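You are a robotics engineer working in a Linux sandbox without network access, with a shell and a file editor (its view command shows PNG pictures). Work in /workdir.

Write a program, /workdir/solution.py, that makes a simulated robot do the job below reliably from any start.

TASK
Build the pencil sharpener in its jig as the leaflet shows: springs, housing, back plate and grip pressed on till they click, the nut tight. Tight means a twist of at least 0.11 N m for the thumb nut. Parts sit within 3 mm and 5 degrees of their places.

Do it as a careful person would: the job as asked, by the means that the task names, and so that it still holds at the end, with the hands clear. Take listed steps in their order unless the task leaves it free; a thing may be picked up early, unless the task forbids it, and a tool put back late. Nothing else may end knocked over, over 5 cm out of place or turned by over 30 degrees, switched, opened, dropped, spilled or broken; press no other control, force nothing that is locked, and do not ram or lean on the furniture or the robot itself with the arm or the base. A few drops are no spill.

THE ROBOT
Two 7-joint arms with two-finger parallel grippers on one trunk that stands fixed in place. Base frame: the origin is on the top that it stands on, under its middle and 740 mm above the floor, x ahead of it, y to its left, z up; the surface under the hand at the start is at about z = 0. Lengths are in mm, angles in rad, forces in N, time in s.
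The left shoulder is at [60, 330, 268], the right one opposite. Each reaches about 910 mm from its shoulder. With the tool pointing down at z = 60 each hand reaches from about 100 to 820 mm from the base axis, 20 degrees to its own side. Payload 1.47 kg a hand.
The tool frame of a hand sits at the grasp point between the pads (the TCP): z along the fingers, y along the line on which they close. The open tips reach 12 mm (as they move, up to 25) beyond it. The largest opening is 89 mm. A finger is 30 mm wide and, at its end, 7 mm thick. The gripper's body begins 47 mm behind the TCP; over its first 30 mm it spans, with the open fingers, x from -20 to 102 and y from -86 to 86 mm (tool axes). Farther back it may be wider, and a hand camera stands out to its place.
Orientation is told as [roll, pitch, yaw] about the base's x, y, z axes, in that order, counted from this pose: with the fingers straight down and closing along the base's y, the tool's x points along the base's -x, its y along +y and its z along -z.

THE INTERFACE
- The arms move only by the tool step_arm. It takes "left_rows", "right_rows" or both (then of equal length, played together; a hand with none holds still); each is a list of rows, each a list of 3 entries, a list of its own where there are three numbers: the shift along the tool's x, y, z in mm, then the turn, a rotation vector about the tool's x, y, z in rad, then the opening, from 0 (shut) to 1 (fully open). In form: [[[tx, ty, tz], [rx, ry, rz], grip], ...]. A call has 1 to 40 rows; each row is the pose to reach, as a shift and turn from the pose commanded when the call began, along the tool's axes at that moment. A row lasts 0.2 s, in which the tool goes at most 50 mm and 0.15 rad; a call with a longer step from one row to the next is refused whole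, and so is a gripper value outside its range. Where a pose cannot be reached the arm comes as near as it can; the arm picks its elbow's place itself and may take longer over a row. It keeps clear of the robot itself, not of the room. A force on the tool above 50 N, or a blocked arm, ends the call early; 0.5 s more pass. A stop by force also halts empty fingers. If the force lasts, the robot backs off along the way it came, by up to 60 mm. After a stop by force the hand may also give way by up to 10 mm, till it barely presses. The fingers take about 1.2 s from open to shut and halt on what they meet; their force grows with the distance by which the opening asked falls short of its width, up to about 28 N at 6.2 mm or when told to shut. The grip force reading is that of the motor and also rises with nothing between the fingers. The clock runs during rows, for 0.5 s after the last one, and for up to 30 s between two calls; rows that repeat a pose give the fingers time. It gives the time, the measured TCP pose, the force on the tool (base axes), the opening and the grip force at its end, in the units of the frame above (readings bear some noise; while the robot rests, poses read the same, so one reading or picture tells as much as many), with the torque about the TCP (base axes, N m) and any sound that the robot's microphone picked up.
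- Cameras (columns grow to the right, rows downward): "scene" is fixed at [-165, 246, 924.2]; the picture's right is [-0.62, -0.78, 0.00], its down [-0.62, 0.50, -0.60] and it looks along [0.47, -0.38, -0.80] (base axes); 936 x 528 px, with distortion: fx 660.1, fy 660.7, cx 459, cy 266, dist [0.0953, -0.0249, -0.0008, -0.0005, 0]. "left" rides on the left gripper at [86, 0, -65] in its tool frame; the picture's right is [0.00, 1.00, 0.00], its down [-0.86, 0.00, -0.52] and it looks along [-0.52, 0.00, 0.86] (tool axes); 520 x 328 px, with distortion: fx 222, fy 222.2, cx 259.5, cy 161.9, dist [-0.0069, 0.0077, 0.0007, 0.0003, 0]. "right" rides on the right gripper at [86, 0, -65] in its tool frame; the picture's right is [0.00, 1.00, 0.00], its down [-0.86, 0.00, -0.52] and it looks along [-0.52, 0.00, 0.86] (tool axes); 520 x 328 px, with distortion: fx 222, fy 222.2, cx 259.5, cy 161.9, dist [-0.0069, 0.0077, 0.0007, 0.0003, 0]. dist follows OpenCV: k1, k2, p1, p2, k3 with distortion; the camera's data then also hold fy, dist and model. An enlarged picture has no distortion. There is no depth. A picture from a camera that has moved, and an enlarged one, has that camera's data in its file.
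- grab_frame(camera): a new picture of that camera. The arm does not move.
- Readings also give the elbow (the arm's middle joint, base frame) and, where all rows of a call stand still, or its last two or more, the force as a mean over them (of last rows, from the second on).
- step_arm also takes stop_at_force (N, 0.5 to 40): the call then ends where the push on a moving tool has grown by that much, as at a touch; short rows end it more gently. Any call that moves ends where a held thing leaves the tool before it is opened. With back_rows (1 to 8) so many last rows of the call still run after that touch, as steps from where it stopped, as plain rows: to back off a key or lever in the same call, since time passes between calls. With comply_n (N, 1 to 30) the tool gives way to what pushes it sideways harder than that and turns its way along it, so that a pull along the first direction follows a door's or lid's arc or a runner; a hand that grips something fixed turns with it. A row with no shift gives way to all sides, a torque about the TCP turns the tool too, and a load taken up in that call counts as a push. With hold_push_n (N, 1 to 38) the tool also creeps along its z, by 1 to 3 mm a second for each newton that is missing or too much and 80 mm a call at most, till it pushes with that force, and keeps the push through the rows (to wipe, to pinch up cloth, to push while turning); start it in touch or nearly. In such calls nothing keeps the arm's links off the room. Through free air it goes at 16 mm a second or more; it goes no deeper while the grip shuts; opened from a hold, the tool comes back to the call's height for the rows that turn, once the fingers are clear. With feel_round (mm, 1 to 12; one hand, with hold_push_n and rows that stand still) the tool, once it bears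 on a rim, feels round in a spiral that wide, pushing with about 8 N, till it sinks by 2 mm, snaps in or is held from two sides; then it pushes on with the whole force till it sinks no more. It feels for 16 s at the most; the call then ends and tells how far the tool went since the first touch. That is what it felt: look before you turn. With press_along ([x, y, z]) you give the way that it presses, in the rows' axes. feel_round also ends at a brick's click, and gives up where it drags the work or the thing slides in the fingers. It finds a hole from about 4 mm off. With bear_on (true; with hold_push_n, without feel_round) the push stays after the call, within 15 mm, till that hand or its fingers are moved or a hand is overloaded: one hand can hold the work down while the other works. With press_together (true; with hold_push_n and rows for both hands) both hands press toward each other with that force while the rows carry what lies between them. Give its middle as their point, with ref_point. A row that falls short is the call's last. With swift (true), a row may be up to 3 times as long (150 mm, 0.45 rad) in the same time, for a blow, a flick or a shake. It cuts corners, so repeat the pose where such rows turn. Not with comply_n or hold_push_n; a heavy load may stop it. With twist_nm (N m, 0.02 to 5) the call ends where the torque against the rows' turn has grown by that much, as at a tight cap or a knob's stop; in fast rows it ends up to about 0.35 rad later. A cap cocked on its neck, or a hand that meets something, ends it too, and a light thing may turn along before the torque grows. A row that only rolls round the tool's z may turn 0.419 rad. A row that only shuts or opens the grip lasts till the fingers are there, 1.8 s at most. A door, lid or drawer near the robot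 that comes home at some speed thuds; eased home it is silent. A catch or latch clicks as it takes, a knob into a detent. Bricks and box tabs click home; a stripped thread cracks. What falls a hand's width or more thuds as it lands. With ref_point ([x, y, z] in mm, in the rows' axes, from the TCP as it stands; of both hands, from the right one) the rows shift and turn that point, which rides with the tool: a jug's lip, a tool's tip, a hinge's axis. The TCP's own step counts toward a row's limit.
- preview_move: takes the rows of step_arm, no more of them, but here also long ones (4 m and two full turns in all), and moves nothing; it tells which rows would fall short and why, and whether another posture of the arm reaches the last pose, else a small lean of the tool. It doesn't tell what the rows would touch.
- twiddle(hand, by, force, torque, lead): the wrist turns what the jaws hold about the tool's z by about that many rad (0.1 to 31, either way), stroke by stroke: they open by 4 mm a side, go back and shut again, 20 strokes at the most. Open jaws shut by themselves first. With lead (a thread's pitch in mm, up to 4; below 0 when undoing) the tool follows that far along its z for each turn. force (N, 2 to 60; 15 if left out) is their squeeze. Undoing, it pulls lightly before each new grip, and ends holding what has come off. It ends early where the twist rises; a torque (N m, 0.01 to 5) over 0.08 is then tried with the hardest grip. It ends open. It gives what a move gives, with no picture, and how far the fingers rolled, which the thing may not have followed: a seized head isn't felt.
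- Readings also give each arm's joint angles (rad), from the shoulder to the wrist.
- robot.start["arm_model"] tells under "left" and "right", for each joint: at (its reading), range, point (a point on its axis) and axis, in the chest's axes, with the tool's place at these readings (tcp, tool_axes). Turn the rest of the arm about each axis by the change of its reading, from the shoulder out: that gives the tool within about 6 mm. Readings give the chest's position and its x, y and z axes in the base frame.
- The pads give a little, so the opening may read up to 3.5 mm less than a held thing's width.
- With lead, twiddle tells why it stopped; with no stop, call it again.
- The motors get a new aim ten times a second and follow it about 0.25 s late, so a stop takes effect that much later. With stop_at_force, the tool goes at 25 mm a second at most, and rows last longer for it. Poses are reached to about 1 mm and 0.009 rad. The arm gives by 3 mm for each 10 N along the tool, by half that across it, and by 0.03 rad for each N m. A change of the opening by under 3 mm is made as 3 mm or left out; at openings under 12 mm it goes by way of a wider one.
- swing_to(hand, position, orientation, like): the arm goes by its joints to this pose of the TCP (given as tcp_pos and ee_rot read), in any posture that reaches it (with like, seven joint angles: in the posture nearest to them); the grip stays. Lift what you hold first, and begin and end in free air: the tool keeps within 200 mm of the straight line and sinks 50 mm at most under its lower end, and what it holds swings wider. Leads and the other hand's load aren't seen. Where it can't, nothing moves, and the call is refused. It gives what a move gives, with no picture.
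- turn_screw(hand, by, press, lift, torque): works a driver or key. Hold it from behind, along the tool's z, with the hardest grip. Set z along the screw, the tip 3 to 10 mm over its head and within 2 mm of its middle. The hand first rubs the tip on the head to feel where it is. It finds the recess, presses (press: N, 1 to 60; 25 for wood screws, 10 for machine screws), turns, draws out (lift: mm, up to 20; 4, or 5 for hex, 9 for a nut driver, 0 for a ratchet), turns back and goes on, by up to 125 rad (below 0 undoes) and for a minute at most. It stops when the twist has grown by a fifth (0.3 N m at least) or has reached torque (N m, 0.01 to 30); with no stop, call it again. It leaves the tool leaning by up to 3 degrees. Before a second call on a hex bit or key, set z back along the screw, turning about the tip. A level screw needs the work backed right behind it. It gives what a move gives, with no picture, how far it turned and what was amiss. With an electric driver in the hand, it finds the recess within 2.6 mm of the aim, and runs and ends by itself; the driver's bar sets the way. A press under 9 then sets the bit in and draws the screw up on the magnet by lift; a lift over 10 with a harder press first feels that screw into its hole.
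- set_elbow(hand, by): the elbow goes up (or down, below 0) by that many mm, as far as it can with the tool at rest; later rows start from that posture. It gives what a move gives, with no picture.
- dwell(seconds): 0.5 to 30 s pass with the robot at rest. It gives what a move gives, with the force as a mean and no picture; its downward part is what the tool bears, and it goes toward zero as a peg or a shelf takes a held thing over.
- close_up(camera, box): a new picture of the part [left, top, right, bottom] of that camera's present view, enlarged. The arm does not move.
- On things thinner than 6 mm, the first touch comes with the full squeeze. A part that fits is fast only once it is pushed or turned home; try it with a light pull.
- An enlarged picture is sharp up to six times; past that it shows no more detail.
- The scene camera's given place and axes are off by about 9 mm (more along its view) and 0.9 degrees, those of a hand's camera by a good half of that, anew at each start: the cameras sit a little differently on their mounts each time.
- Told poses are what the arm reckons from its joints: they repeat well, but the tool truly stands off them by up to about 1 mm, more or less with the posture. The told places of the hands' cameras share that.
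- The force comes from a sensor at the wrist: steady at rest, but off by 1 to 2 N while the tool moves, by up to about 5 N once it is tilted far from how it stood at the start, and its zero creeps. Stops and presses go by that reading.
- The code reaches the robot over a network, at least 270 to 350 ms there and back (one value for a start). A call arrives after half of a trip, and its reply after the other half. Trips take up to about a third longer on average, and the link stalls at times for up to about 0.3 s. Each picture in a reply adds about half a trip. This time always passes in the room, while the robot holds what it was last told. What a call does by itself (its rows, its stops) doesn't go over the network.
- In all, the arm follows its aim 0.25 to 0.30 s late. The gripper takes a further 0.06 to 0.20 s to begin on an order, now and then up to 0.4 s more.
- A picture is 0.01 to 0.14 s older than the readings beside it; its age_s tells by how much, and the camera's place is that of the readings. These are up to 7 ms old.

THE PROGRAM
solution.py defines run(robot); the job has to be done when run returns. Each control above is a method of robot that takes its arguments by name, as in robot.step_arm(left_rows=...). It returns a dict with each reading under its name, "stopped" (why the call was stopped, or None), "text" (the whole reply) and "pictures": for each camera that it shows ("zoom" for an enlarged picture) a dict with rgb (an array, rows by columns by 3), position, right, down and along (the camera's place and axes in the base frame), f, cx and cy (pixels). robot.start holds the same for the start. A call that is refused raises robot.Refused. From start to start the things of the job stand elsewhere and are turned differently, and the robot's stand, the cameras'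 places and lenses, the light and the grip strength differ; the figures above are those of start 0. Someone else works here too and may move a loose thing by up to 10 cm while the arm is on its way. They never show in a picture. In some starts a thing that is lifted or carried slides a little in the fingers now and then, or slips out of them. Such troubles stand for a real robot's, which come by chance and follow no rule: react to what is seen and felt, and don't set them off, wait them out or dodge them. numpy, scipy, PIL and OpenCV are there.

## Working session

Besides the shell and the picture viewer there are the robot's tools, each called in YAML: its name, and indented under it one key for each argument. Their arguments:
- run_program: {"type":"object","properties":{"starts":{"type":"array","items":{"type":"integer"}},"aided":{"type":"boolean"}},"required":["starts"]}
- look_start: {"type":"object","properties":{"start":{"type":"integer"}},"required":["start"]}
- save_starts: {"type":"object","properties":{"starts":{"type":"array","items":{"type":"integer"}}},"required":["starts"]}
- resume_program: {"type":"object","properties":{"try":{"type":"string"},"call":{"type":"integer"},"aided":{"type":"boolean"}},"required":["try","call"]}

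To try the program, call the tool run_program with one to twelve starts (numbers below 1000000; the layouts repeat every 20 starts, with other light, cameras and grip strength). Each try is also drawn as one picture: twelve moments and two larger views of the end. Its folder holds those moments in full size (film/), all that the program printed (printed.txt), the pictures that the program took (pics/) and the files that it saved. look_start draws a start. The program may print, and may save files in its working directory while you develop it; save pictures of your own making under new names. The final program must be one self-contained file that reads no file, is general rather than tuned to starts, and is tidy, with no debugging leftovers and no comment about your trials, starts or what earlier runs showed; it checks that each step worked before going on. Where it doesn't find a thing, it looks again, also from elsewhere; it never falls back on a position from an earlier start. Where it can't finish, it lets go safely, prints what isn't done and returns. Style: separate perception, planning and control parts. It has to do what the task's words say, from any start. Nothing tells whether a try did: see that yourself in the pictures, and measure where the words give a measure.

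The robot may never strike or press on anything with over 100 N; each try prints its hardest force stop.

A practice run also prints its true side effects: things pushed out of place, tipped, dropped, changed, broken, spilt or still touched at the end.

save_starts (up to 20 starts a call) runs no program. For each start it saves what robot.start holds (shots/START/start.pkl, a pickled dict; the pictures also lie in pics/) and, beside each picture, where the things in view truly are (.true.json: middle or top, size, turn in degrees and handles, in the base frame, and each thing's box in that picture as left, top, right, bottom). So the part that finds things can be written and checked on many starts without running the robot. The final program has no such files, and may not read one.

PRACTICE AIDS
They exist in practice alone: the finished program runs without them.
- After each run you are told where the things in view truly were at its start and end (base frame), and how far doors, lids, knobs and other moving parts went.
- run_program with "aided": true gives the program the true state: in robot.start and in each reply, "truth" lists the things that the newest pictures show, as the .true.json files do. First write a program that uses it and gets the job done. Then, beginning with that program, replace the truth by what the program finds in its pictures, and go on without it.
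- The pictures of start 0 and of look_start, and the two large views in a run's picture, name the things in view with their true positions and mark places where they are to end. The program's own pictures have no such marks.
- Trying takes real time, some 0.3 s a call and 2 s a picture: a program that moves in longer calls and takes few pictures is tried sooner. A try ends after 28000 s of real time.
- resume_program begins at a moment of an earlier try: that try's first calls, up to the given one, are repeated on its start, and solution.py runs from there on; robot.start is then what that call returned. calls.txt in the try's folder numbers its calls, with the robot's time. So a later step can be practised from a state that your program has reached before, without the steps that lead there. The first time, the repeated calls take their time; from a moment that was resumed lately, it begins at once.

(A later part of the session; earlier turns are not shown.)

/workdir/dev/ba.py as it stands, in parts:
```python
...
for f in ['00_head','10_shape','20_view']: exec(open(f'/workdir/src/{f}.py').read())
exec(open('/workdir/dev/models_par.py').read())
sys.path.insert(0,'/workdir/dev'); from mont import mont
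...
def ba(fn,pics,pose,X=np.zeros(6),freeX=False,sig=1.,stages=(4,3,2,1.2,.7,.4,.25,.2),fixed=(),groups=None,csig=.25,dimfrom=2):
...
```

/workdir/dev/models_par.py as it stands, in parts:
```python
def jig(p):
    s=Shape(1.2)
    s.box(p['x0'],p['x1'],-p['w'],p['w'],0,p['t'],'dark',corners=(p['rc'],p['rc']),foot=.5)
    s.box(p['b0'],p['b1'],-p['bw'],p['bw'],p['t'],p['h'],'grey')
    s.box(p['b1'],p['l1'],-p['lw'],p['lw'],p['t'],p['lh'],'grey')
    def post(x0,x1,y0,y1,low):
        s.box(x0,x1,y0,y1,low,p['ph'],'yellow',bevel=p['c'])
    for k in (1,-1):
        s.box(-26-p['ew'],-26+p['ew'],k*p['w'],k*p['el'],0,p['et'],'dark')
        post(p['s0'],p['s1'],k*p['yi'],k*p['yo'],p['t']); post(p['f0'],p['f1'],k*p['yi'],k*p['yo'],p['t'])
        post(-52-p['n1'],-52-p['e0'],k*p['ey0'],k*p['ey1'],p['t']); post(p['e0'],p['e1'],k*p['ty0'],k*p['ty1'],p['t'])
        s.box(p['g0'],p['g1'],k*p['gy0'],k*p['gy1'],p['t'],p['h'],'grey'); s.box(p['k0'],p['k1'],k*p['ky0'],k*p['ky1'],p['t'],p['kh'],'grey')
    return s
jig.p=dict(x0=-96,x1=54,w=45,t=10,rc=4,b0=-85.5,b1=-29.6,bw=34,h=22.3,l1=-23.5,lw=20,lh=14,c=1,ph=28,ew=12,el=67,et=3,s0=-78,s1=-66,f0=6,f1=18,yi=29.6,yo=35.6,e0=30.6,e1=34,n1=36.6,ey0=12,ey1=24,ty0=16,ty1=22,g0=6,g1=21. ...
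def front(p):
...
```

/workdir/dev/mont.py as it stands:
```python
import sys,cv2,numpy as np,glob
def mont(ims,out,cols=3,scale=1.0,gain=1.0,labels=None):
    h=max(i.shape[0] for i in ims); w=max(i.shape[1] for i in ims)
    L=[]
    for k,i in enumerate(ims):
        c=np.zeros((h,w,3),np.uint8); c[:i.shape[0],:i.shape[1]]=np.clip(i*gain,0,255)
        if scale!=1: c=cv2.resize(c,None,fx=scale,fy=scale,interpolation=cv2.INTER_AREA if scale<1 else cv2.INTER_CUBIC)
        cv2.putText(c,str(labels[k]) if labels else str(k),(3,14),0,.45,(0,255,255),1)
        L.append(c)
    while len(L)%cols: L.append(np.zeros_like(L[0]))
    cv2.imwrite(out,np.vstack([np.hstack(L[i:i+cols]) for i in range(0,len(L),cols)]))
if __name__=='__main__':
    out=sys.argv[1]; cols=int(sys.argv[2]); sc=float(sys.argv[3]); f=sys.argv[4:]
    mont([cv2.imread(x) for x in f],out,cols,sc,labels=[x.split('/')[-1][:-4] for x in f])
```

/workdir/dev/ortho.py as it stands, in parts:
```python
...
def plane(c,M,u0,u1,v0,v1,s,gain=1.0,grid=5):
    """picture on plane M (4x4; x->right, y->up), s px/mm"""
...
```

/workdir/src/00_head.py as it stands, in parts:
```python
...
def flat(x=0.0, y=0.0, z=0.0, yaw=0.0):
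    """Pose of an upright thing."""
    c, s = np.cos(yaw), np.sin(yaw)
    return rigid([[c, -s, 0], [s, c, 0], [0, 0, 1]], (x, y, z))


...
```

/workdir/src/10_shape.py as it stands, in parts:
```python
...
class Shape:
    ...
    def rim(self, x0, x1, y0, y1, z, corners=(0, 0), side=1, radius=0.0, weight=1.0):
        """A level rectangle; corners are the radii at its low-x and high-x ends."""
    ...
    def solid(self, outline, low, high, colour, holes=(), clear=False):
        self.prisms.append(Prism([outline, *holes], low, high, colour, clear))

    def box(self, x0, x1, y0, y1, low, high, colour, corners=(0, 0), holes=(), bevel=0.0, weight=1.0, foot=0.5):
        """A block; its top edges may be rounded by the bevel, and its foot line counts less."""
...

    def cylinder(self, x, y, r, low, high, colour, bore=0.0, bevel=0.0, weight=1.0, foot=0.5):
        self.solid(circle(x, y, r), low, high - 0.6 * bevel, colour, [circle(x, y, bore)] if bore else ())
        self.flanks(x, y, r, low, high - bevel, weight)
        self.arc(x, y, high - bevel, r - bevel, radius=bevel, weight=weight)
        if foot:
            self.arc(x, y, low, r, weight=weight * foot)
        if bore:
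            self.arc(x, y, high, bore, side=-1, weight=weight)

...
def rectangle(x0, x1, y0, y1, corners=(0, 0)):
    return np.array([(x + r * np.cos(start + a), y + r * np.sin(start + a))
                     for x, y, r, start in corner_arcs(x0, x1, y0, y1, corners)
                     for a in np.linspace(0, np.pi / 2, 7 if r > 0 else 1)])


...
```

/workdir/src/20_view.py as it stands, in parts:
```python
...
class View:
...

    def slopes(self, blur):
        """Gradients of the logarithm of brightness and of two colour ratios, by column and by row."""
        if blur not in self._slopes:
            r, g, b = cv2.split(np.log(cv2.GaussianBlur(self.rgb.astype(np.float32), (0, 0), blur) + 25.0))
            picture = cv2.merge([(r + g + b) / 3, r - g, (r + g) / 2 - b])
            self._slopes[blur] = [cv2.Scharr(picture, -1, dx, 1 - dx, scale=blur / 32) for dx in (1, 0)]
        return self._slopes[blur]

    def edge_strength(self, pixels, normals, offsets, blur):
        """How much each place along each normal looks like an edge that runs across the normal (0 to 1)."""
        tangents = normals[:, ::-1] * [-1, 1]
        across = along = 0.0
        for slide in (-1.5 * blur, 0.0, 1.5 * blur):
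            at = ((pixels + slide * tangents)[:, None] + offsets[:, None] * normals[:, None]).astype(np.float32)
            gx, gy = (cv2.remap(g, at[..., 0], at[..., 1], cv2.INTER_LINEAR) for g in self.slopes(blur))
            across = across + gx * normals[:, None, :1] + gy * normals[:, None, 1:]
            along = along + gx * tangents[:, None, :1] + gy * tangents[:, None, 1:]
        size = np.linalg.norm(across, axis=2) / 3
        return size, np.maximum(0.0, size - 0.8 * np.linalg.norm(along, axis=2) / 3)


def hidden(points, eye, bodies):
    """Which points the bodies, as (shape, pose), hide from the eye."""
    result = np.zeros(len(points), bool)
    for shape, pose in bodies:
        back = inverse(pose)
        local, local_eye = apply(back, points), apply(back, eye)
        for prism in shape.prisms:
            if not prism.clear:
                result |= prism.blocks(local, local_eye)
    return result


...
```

View /workdir/pics/m.png

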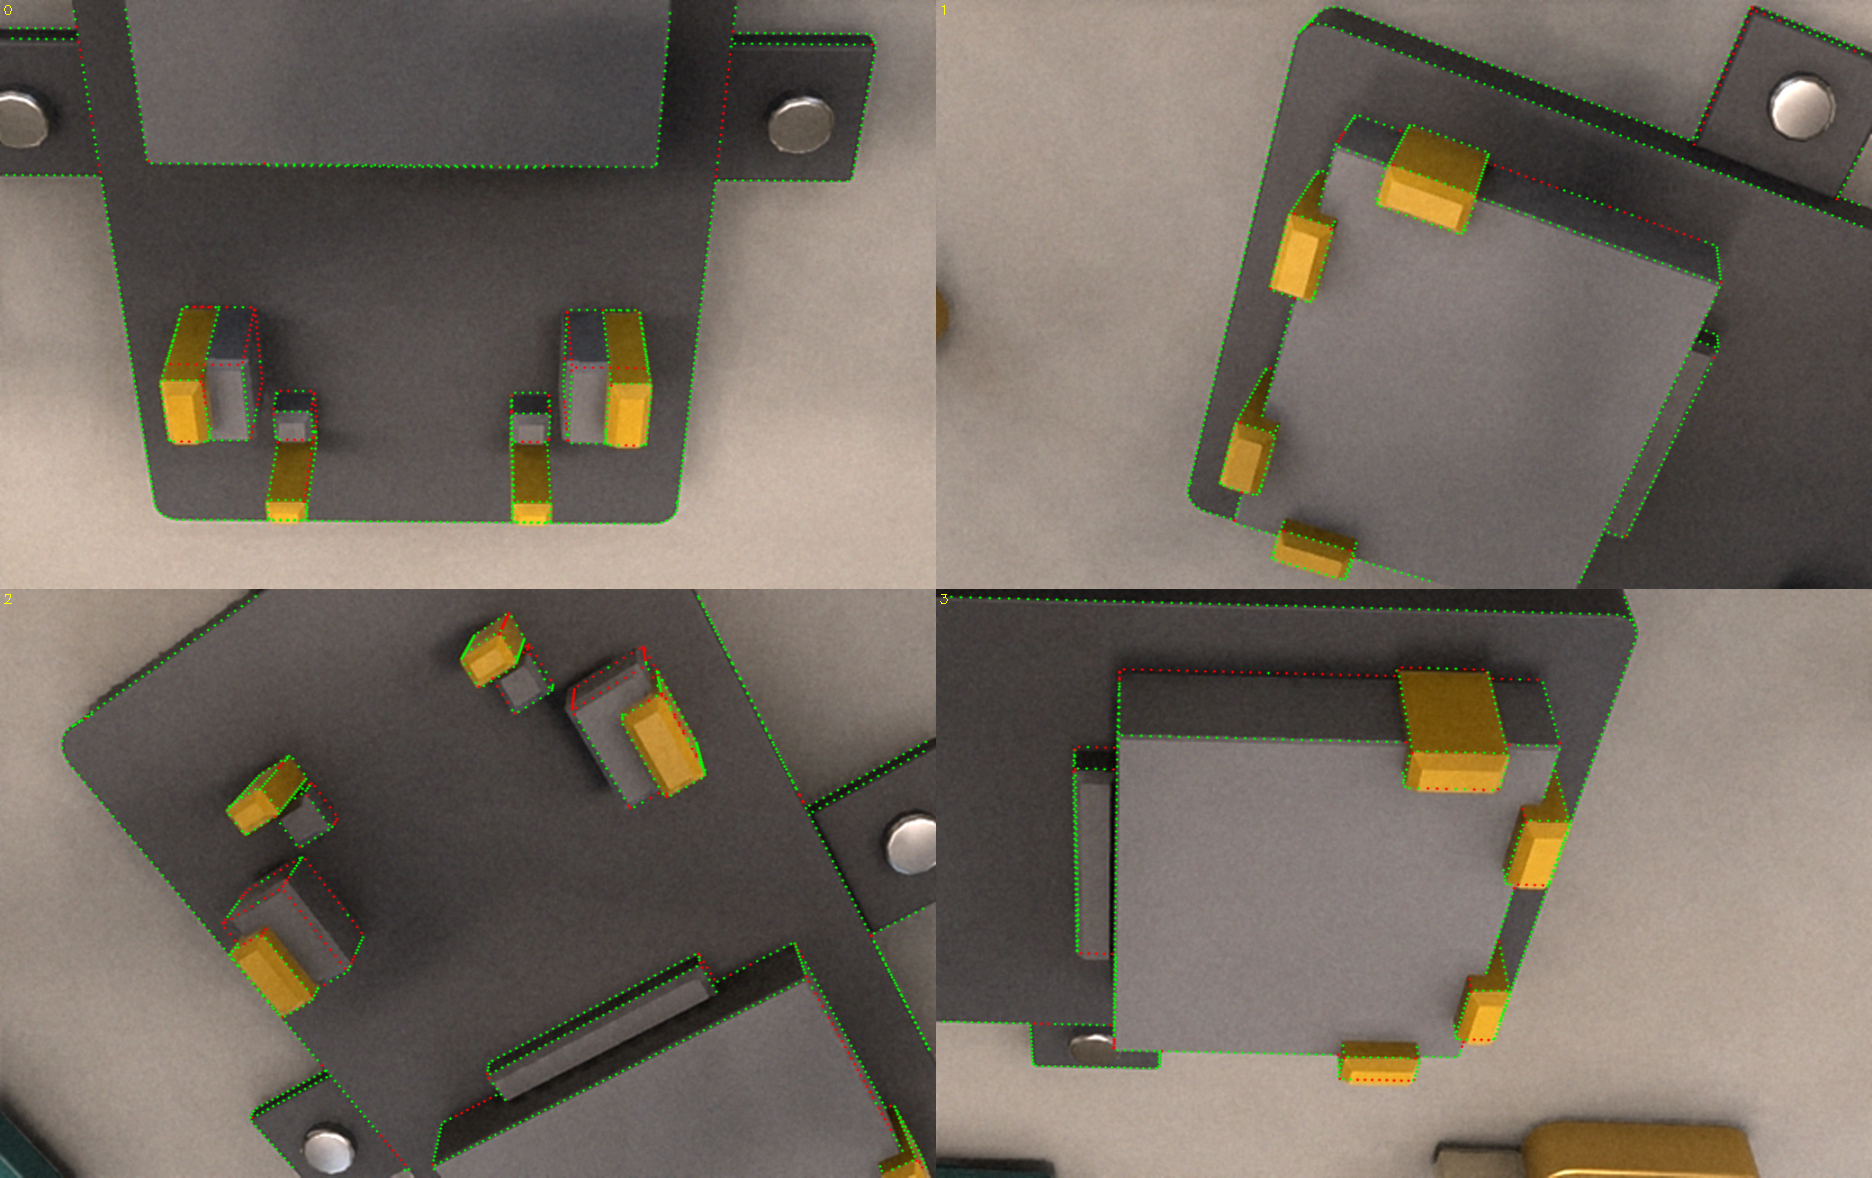

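```bash
cd /workdir; python - <<'E'
s=open('src/20_view.py').read()
a=s.index('    def slopes(self, blur):'); b=s.index('def hidden(')
s=s[:a]+'''    def slopes(self, blur):
        """Gradients of brightness and of two colour differences, by column and by row, and the brightness."""
        if blur not in self._slopes:
            r, g, b = cv2.split(cv2.GaussianBlur(self.rgb.astype(np.float32), (0, 0), blur))
            picture = cv2.merge([(r + g + b) / 3, r - g, (r + g) / 2 - b])
            self._slopes[blur] = [cv2.Scharr(picture, -1, dx, 1 - dx, scale=blur / 32) for dx in (1, 0)]
            self._slopes[blur].append(picture[..., 0] + 25.0)
        return self._slopes[blur]

    def edge_strength(self, pixels, normals, offsets, blur):
        """At places along each normal: the slope across the edge, and its contrast if it runs the expected way."""
        tangents = normals[:, ::-1] * [-1, 1]
        across = along = level = 0.0
        for slide in (-1.5 * blur, 0.0, 1.5 * blur):
            at = ((pixels + slide * tangents)[:, None] + offsets[:, None] * normals[:, None]).astype(np.float32)
            gx, gy, light = (cv2.remap(g, at[..., 0], at[..., 1], cv2.INTER_LINEAR, borderMode=cv2.BORDER_REPLICATE)
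                             for g in self.slopes(blur))
            across = across + gx * normals[:, None, :1] + gy * normals[:, None, 1:]
            along = along + gx * tangents[:, None, :1] + gy * tangents[:, None, 1:]
            level = level + light
        size = np.linalg.norm(across, axis=2)
        return size, np.maximum(0.0, size - 0.8 * np.linalg.norm(along, axis=2)) / level


'''+s[b:]
open('src/20_view.py','w').write(s)
s=open('src/10_shape.py').read()
s=s.replace('''    def cylinder(self''','''    def guide(self, x0, x1, y0, y1, low, high, colour, inset, taper):
        """A block whose top is chamfered."""
        y0, y1 = sorted((y0, y1))
        self.box(x0, x1, y0, y1, low, high - taper, colour)
        self.solid(rectangle(x0 + inset, x1 - inset, y0 + inset, y1 - inset), high - taper, high, colour)
        self.rim(x0 + inset, x1 - inset, y0 + inset, y1 - inset, high, weight=0.5)

    def cylinder(self''')
open('src/10_shape.py','w').write(s)
s=open('dev/models_par.py').read()
s=s.replace("s.box(x0,x1,y0,y1,low,p['ph'],'yellow',bevel=p['c'])","s.guide(x0,x1,y0,y1,low,p['ph']+p['cz'],'yellow',p['c'],p['cz'])")
s=s.replace("s.box(p['g0'],p['g1'],k*p['gy0'],k*p['gy1'],p['t'],p['h'],'grey'); s.box(p['k0'],p['k1'],k*p['ky0'],k*p['ky1'],p['t'],p['kh'],'grey')","s.guide(p['g0'],p['g1'],k*p['gy0'],k*p['gy1'],p['t'],p['gh']+p['gz'],'grey',p['gc'],p['gz']); s.guide(p['k0'],p['k1'],k*p['ky0'],k*p['ky1'],p['t'],p['kh']+p['gz'],'grey',p['gc'],p['gz'])")
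s=s.replace("s.box(p['b1'],p['l1'],-p['lw'],p['lw'],p['t'],p['lh'],'grey')","s.guide(p['b1'],p['l1'],-p['lw'],p['lw'],p['t'],p['kh']+p['gz'],'grey',p['gc'],p['gz'])")
s=s.replace("lh=14,c=1,ph=28,","c=1.2,cz=2,ph=25.6,gh=20.2,gz=2,gc=1.2,bv=.8,").replace("corners=(p['rc'],p['rc']),foot=.5)","corners=(p['rc'],p['rc']),bevel=p['bv'],foot=.5)").replace("gy0=23.5,gy1=34","gy0=23.6,gy1=35.6")
open('dev/models_par.py','w').write(s)
E
cat > dev/t1.py <<'E'
exec(open('/workdir/dev/ba.py').read())
L=pickle.load(open('runs/011_start8/a.pkl','rb'))
X,ims=ba(jig,L[2:23],flat(296.0,-118.63,0,-.003),X=np.load('dev/X8r.npy'),freeX=True,sig=.5,stages=(.4,.3,.25,.2,.2,.15),dimfrom=0)
np.save('dev/X8r.npy',X)
mont([ims[i] for i in (2,4,11,19)],'pics/m.png',2,.9)
E
time python dev/t1.py
cat > dev/t2.py <<'E'
exec(open('/workdir/dev/ba.py').read())
L=pickle.load(open('runs/011_start8/a.pkl','rb'))
X=np.load('dev/X8r.npy')
for i in (23,27,32,36,37,52,55,60,65,69):
    print(i,L[i]['name'],[ (t['centre'],t['yaw']) for t in L[i]['truth'] if t['name']==L[i]['name']])
E
python dev/t2.py
```

```text
jig x0=-95.99 x1=54.04? w=45.03 t=9.54 rc=4.31 b0=-85.35 b1=-29.64 bw=33.92 h=22.17 l1=-23.51 lw=19.97 c=1.05 cz=1.92 ph=25.59 gh=20.78 gz=1.62 gc=0.97 bv=0.89 ew=11.84 el=66.73 et=3.11 s0=-77.92 s1=-65.93 f0=6.02 f1=17.95 yi=29.58 yo=35.53 e0=30.56 e1=34.61 n1=36.47 ey0=11.95 ey1=23.94 ty0=16.02 ty1=21.89 g0=6.03 g1=22.01 gy0=23.48 gy1=35.45 k0=23.52 k1=29.57 ky0=15.98 ky1=21.97 kh=13.67
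 pose [ 296.053 -118.616   -0.       0.      -0.      -0.002] X [ 3.001 -2.709  2.395  0.005 -0.006 -0.002] cam rms [0.108 0.108 0.073 0.001 0.    0.   ] score 0.75
23 chuck [([169.0, -10.0, 23.0], -91.0)]
27 back plate [([310.0, 41.0, 6.0], -3.0)]
32 clear drawer [([173.0, 70.0, 27.0], -118.0)]
36 clear drawer [([173.0, 70.0, 27.0], -118.0)]
37 front plate [([211.0, 184.0, 29.0], -73.0)]
52 crank [([240.0, -436.0, 12.0], -98.0)]
55 crank grip [([327.0, -499.0, 13.0], -56.0)]
60 housing [([278.0, 280.0, 26.0], -88.0)]
65 collar [([253.0, -303.0, 4.0], -107.0)]
69 bush [([147.0, -149.0, 7.0], -54.0)]
real	0m19.870s
user	0m22.139s
sys	0m0.316s
```

```bash
cd /workdir
ls shots/0/pics; python dev/mont.py pics/m.png 4 .5 $(for i in $(seq 0 19); do echo shots/$i/pics/000_scene.png; done)
```

```text
000_left.json
000_left.png
000_left.true.json
000_right.json
000_right.png
000_right.true.json
000_scene.json
000_scene.png
000_scene.true.json
```

View /workdir/pics/m.png

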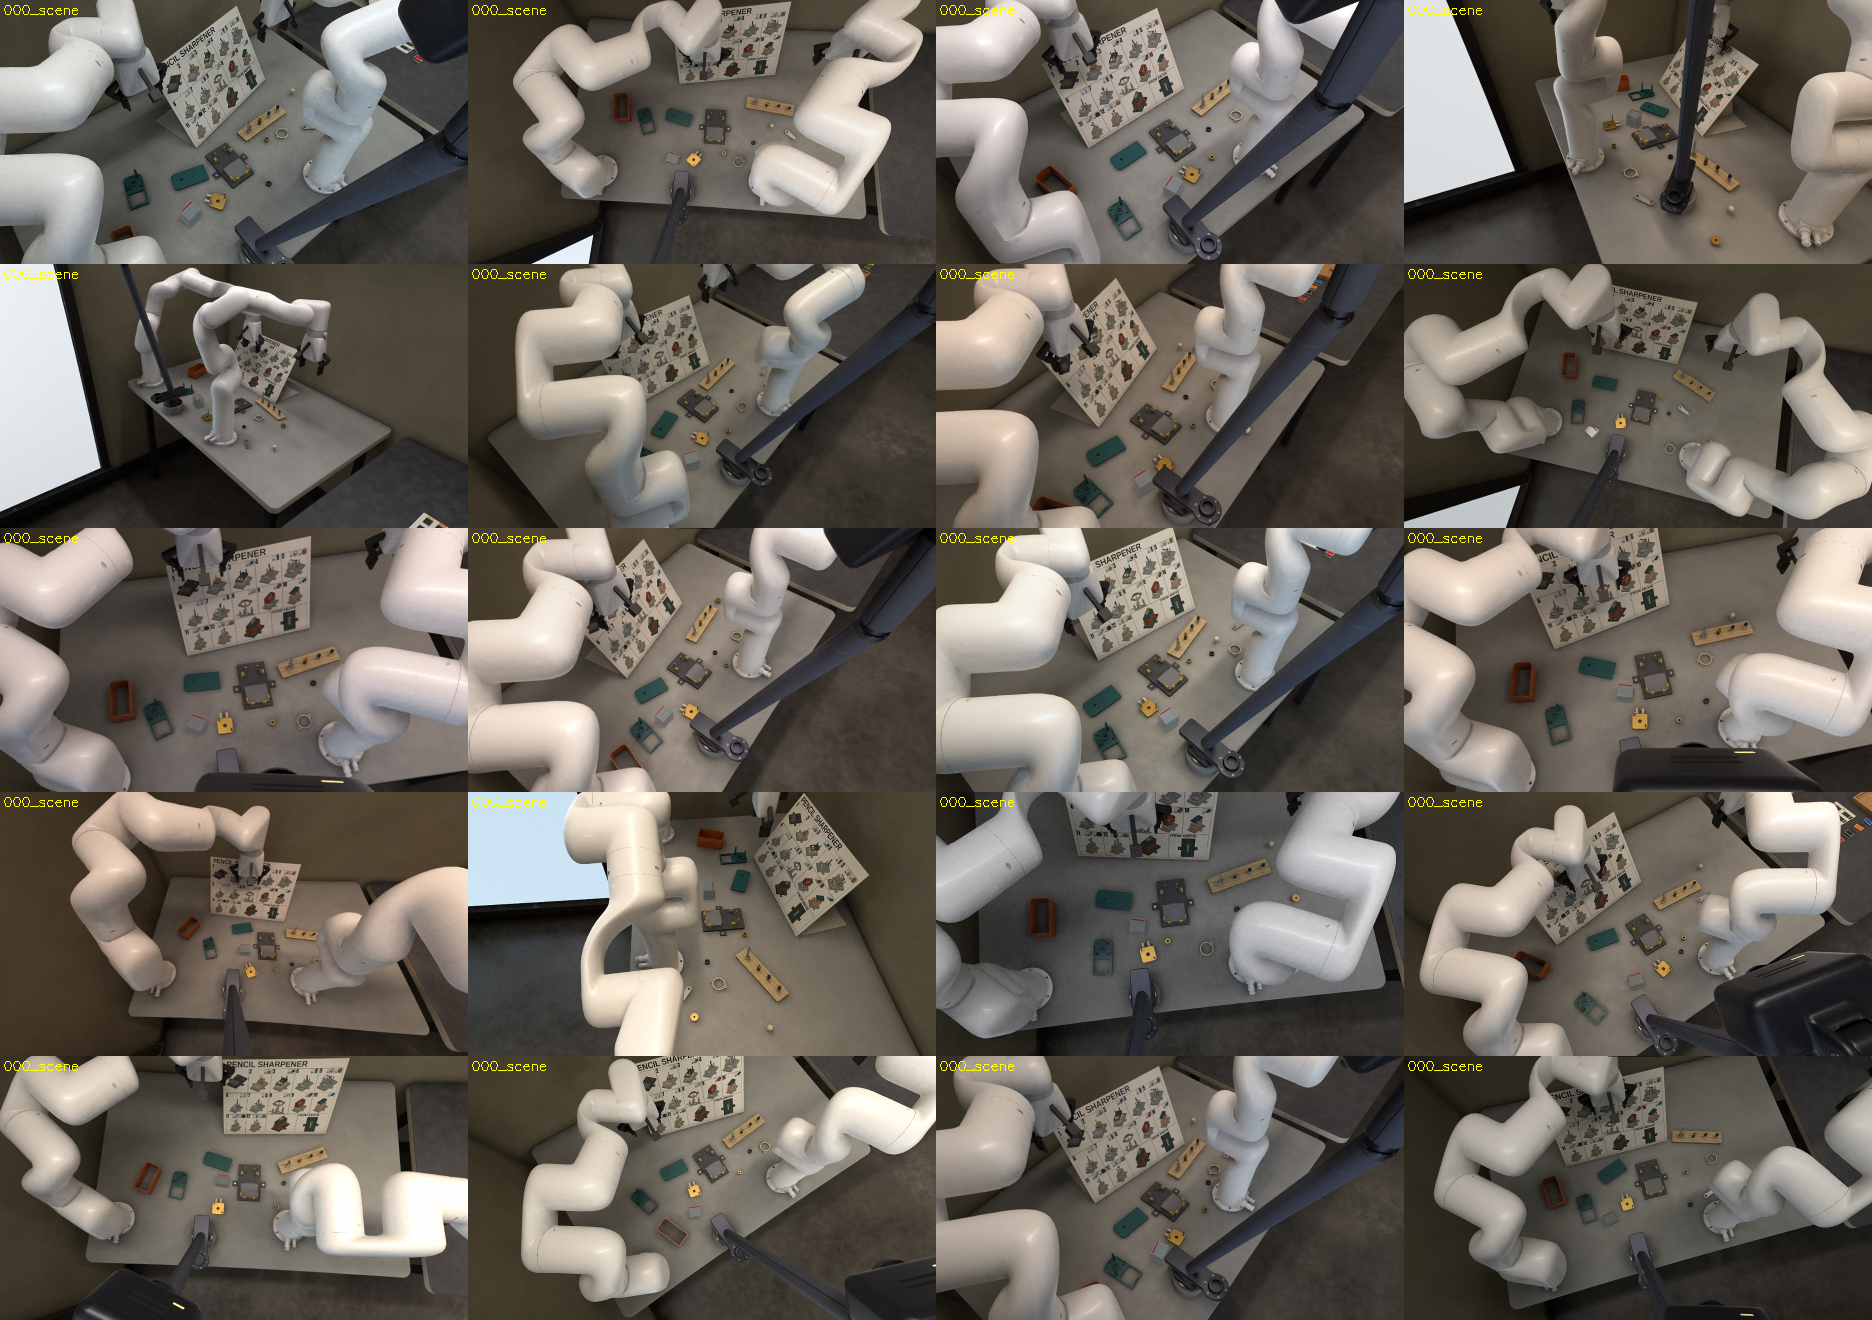

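```bash
cd /workdir; python - <<'E'
import pickle,sys,cv2
sys.path.insert(0,'dev'); from mont import mont
ims=[];lab=[]
for r in ('008','009','010'):
    L=pickle.load(open(f'runs/{r}_start8/a.pkl','rb'))
    for i,p in enumerate(L):
        if p['name']!='wide': print(r,i,p['name'],p['hand'],p['rgb'].shape); ims.append(cv2.resize(p['rgb'][:,:,::-1],(520,int(520*p['rgb'].shape[0]/p['rgb'].shape[1])))); lab.append(f"{r} {i} {p['name']}")
mont(ims,'pics/m.png',6,.6,1.7,lab)
E
```

```text
008 2 fing 0.60 scene (526, 936, 3)
008 3 fing 0.15 scene (526, 936, 3)
008 4 hand scene (526, 936, 3)
008 5 fing 0.00 scene (526, 936, 3)
008 6 hand scene (526, 936, 3)
008 8 feed spring1 grasp right (327, 520, 3)
008 9 feed spring1 x scene (526, 936, 3)
008 11 fluted roller grasp right (327, 520, 3)
008 12 fluted roller x scene (526, 936, 3)
008 14 spindle grasp right (327, 520, 3)
008 16 crank grip grasp right (327, 520, 3)
008 18 crank grasp right (327, 520, 3)
008 19 crank x scene (526, 936, 3)
008 21 chuck grasp left (327, 520, 3)
008 23 front plate grasp left (327, 520, 3)
008 24 front plate x scene (526, 936, 3)
009 4 spindle grasp right (327, 520, 3)
009 7 crank grip grasp right (327, 520, 3)
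009 10 crank grasp right (327, 520, 3)
009 11 crank x scene (526, 936, 3)
009 12 crank u scene (526, 936, 3)
009 13 crank d scene (526, 936, 3)
009 16 chuck grasp right (327, 520, 3)
009 19 back plate grasp right (327, 520, 3)
009 22 clear drawer grasp right (327, 520, 3)
009 25 front plate grasp right (327, 520, 3)
009 28 housing grasp left (327, 520, 3)
010 4 spindle grasp right (327, 520, 3)
010 5 spindle x scene (526, 936, 3)
010 6 spindle u scene (526, 936, 3)
010 7 spindle d scene (526, 936, 3)
010 10 crank grip grasp right (327, 520, 3)
010 11 crank grip x scene (526, 936, 3)
010 12 crank grip u scene (526, 936, 3)
010 13 crank grip d scene (526, 936, 3)
010 16 crank grasp right (327, 520, 3)
010 17 crank x scene (526, 936, 3)
010 18 crank u scene (526, 936, 3)
010 19 crank d scene (526, 936, 3)
010 22 chuck grasp right (327, 520, 3)
010 23 chuck x scene (526, 936, 3)
010 24 chuck u scene (526, 936, 3)
010 25 chuck d scene (526, 936, 3)
010 28 back plate grasp right (327, 520, 3)
010 29 back plate x scene (526, 936, 3)
010 30 back plate u scene (526, 936, 3)
010 31 back plate d scene (526, 936, 3)
010 34 clear drawer grasp right (327, 520, 3)
010 35 clear drawer x scene (526, 936, 3)
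010 36 clear drawer u scene (526, 936, 3)
010 37 clear drawer d scene (526, 936, 3)
010 40 front plate grasp right (327, 520, 3)
010 41 front plate x scene (526, 936, 3)
010 42 front plate u scene (526, 936, 3)
010 43 front plate d scene (526, 936, 3)
010 46 housing grasp left (327, 520, 3)
010 47 housing x scene (526, 936, 3)
010 48 housing u scene (526, 936, 3)
010 49 housing d scene (526, 936, 3)
```

View /workdir/pics/m.png

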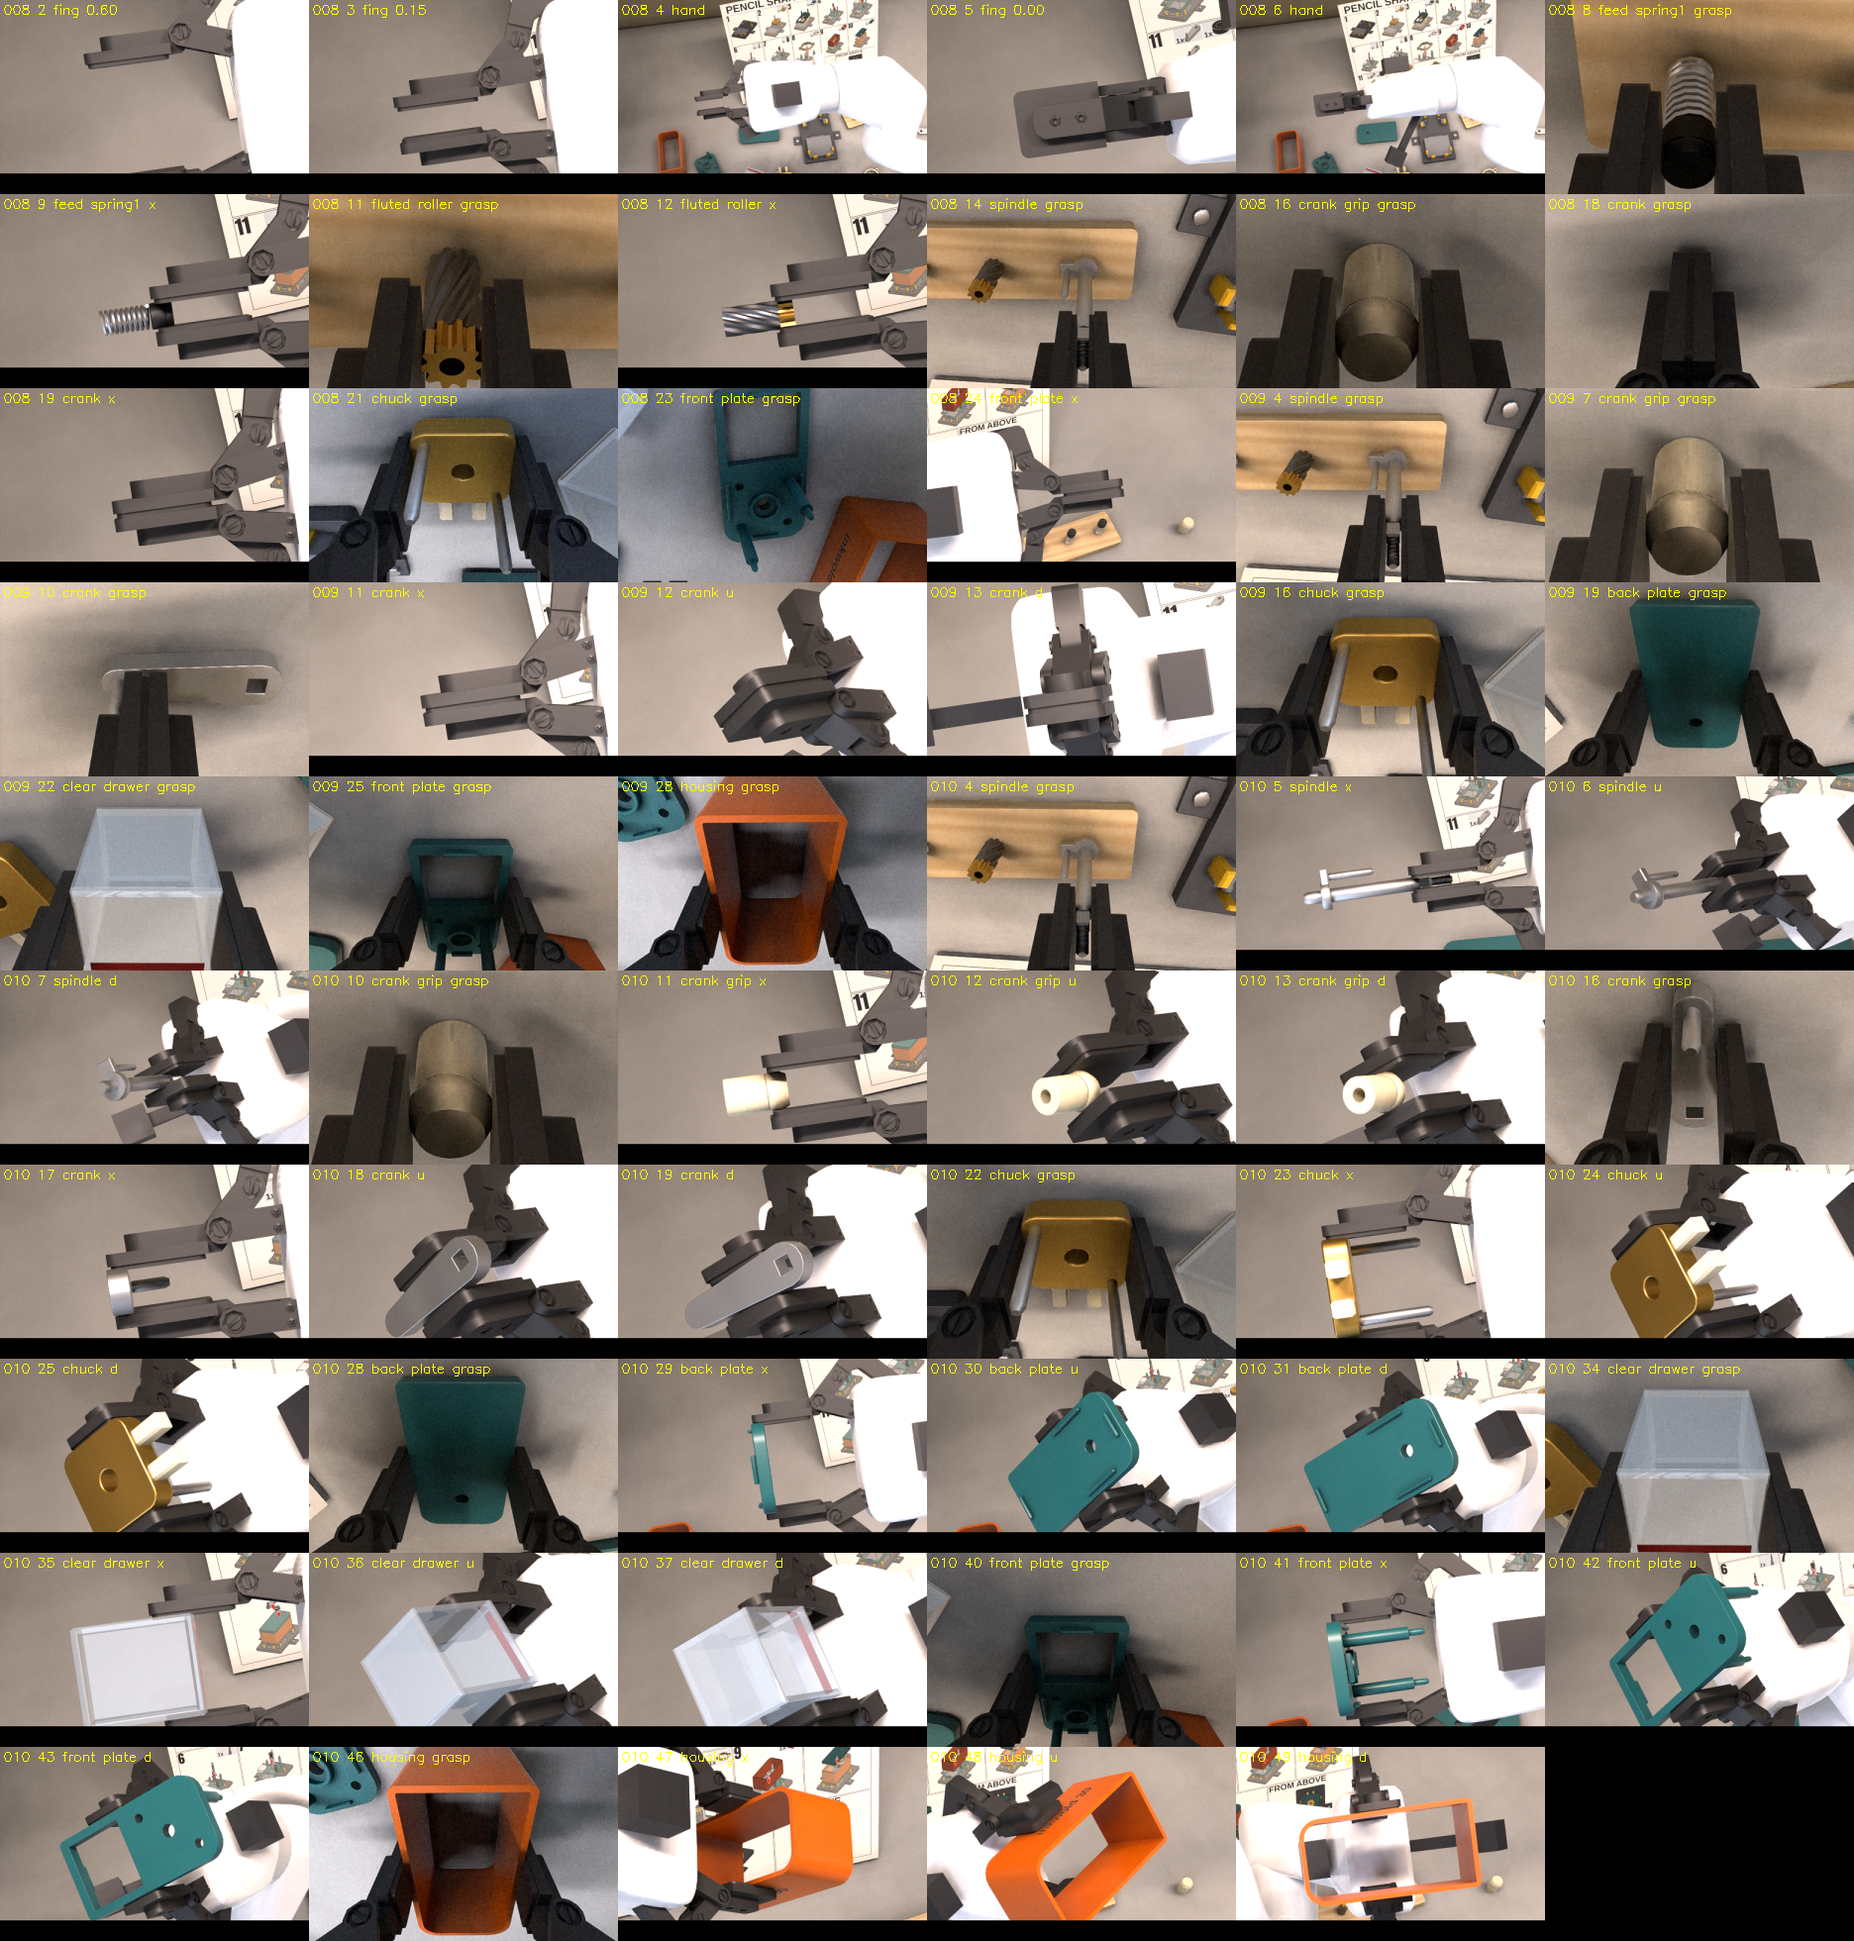

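```bash
cd /workdir; python - <<'E'
import pickle,sys,cv2,numpy as np
sys.path.insert(0,'dev'); from mont import mont; from ortho import *
L=pickle.load(open('runs/008_start8/a.pkl','rb')); M=pickle.load(open('runs/009_start8/a.pkl','rb'))
ims=[]
for p,mode in ((L[3],'x'),(L[5],'y'),(M[11],'x'),(L[12],'x')):
    T=p['tool']; F=np.eye(4); F[:3,3]=T[:3,3]; F[:3,0]=T[:3,2]; F[:3,1]=T[:3,1] if mode=='x' else T[:3,0]
    ims.append(plane(p,F,-60,50,-40,40,8,2.2))
mont(ims,'pics/m.png',2,1)
E
```

```text
(no output)
```

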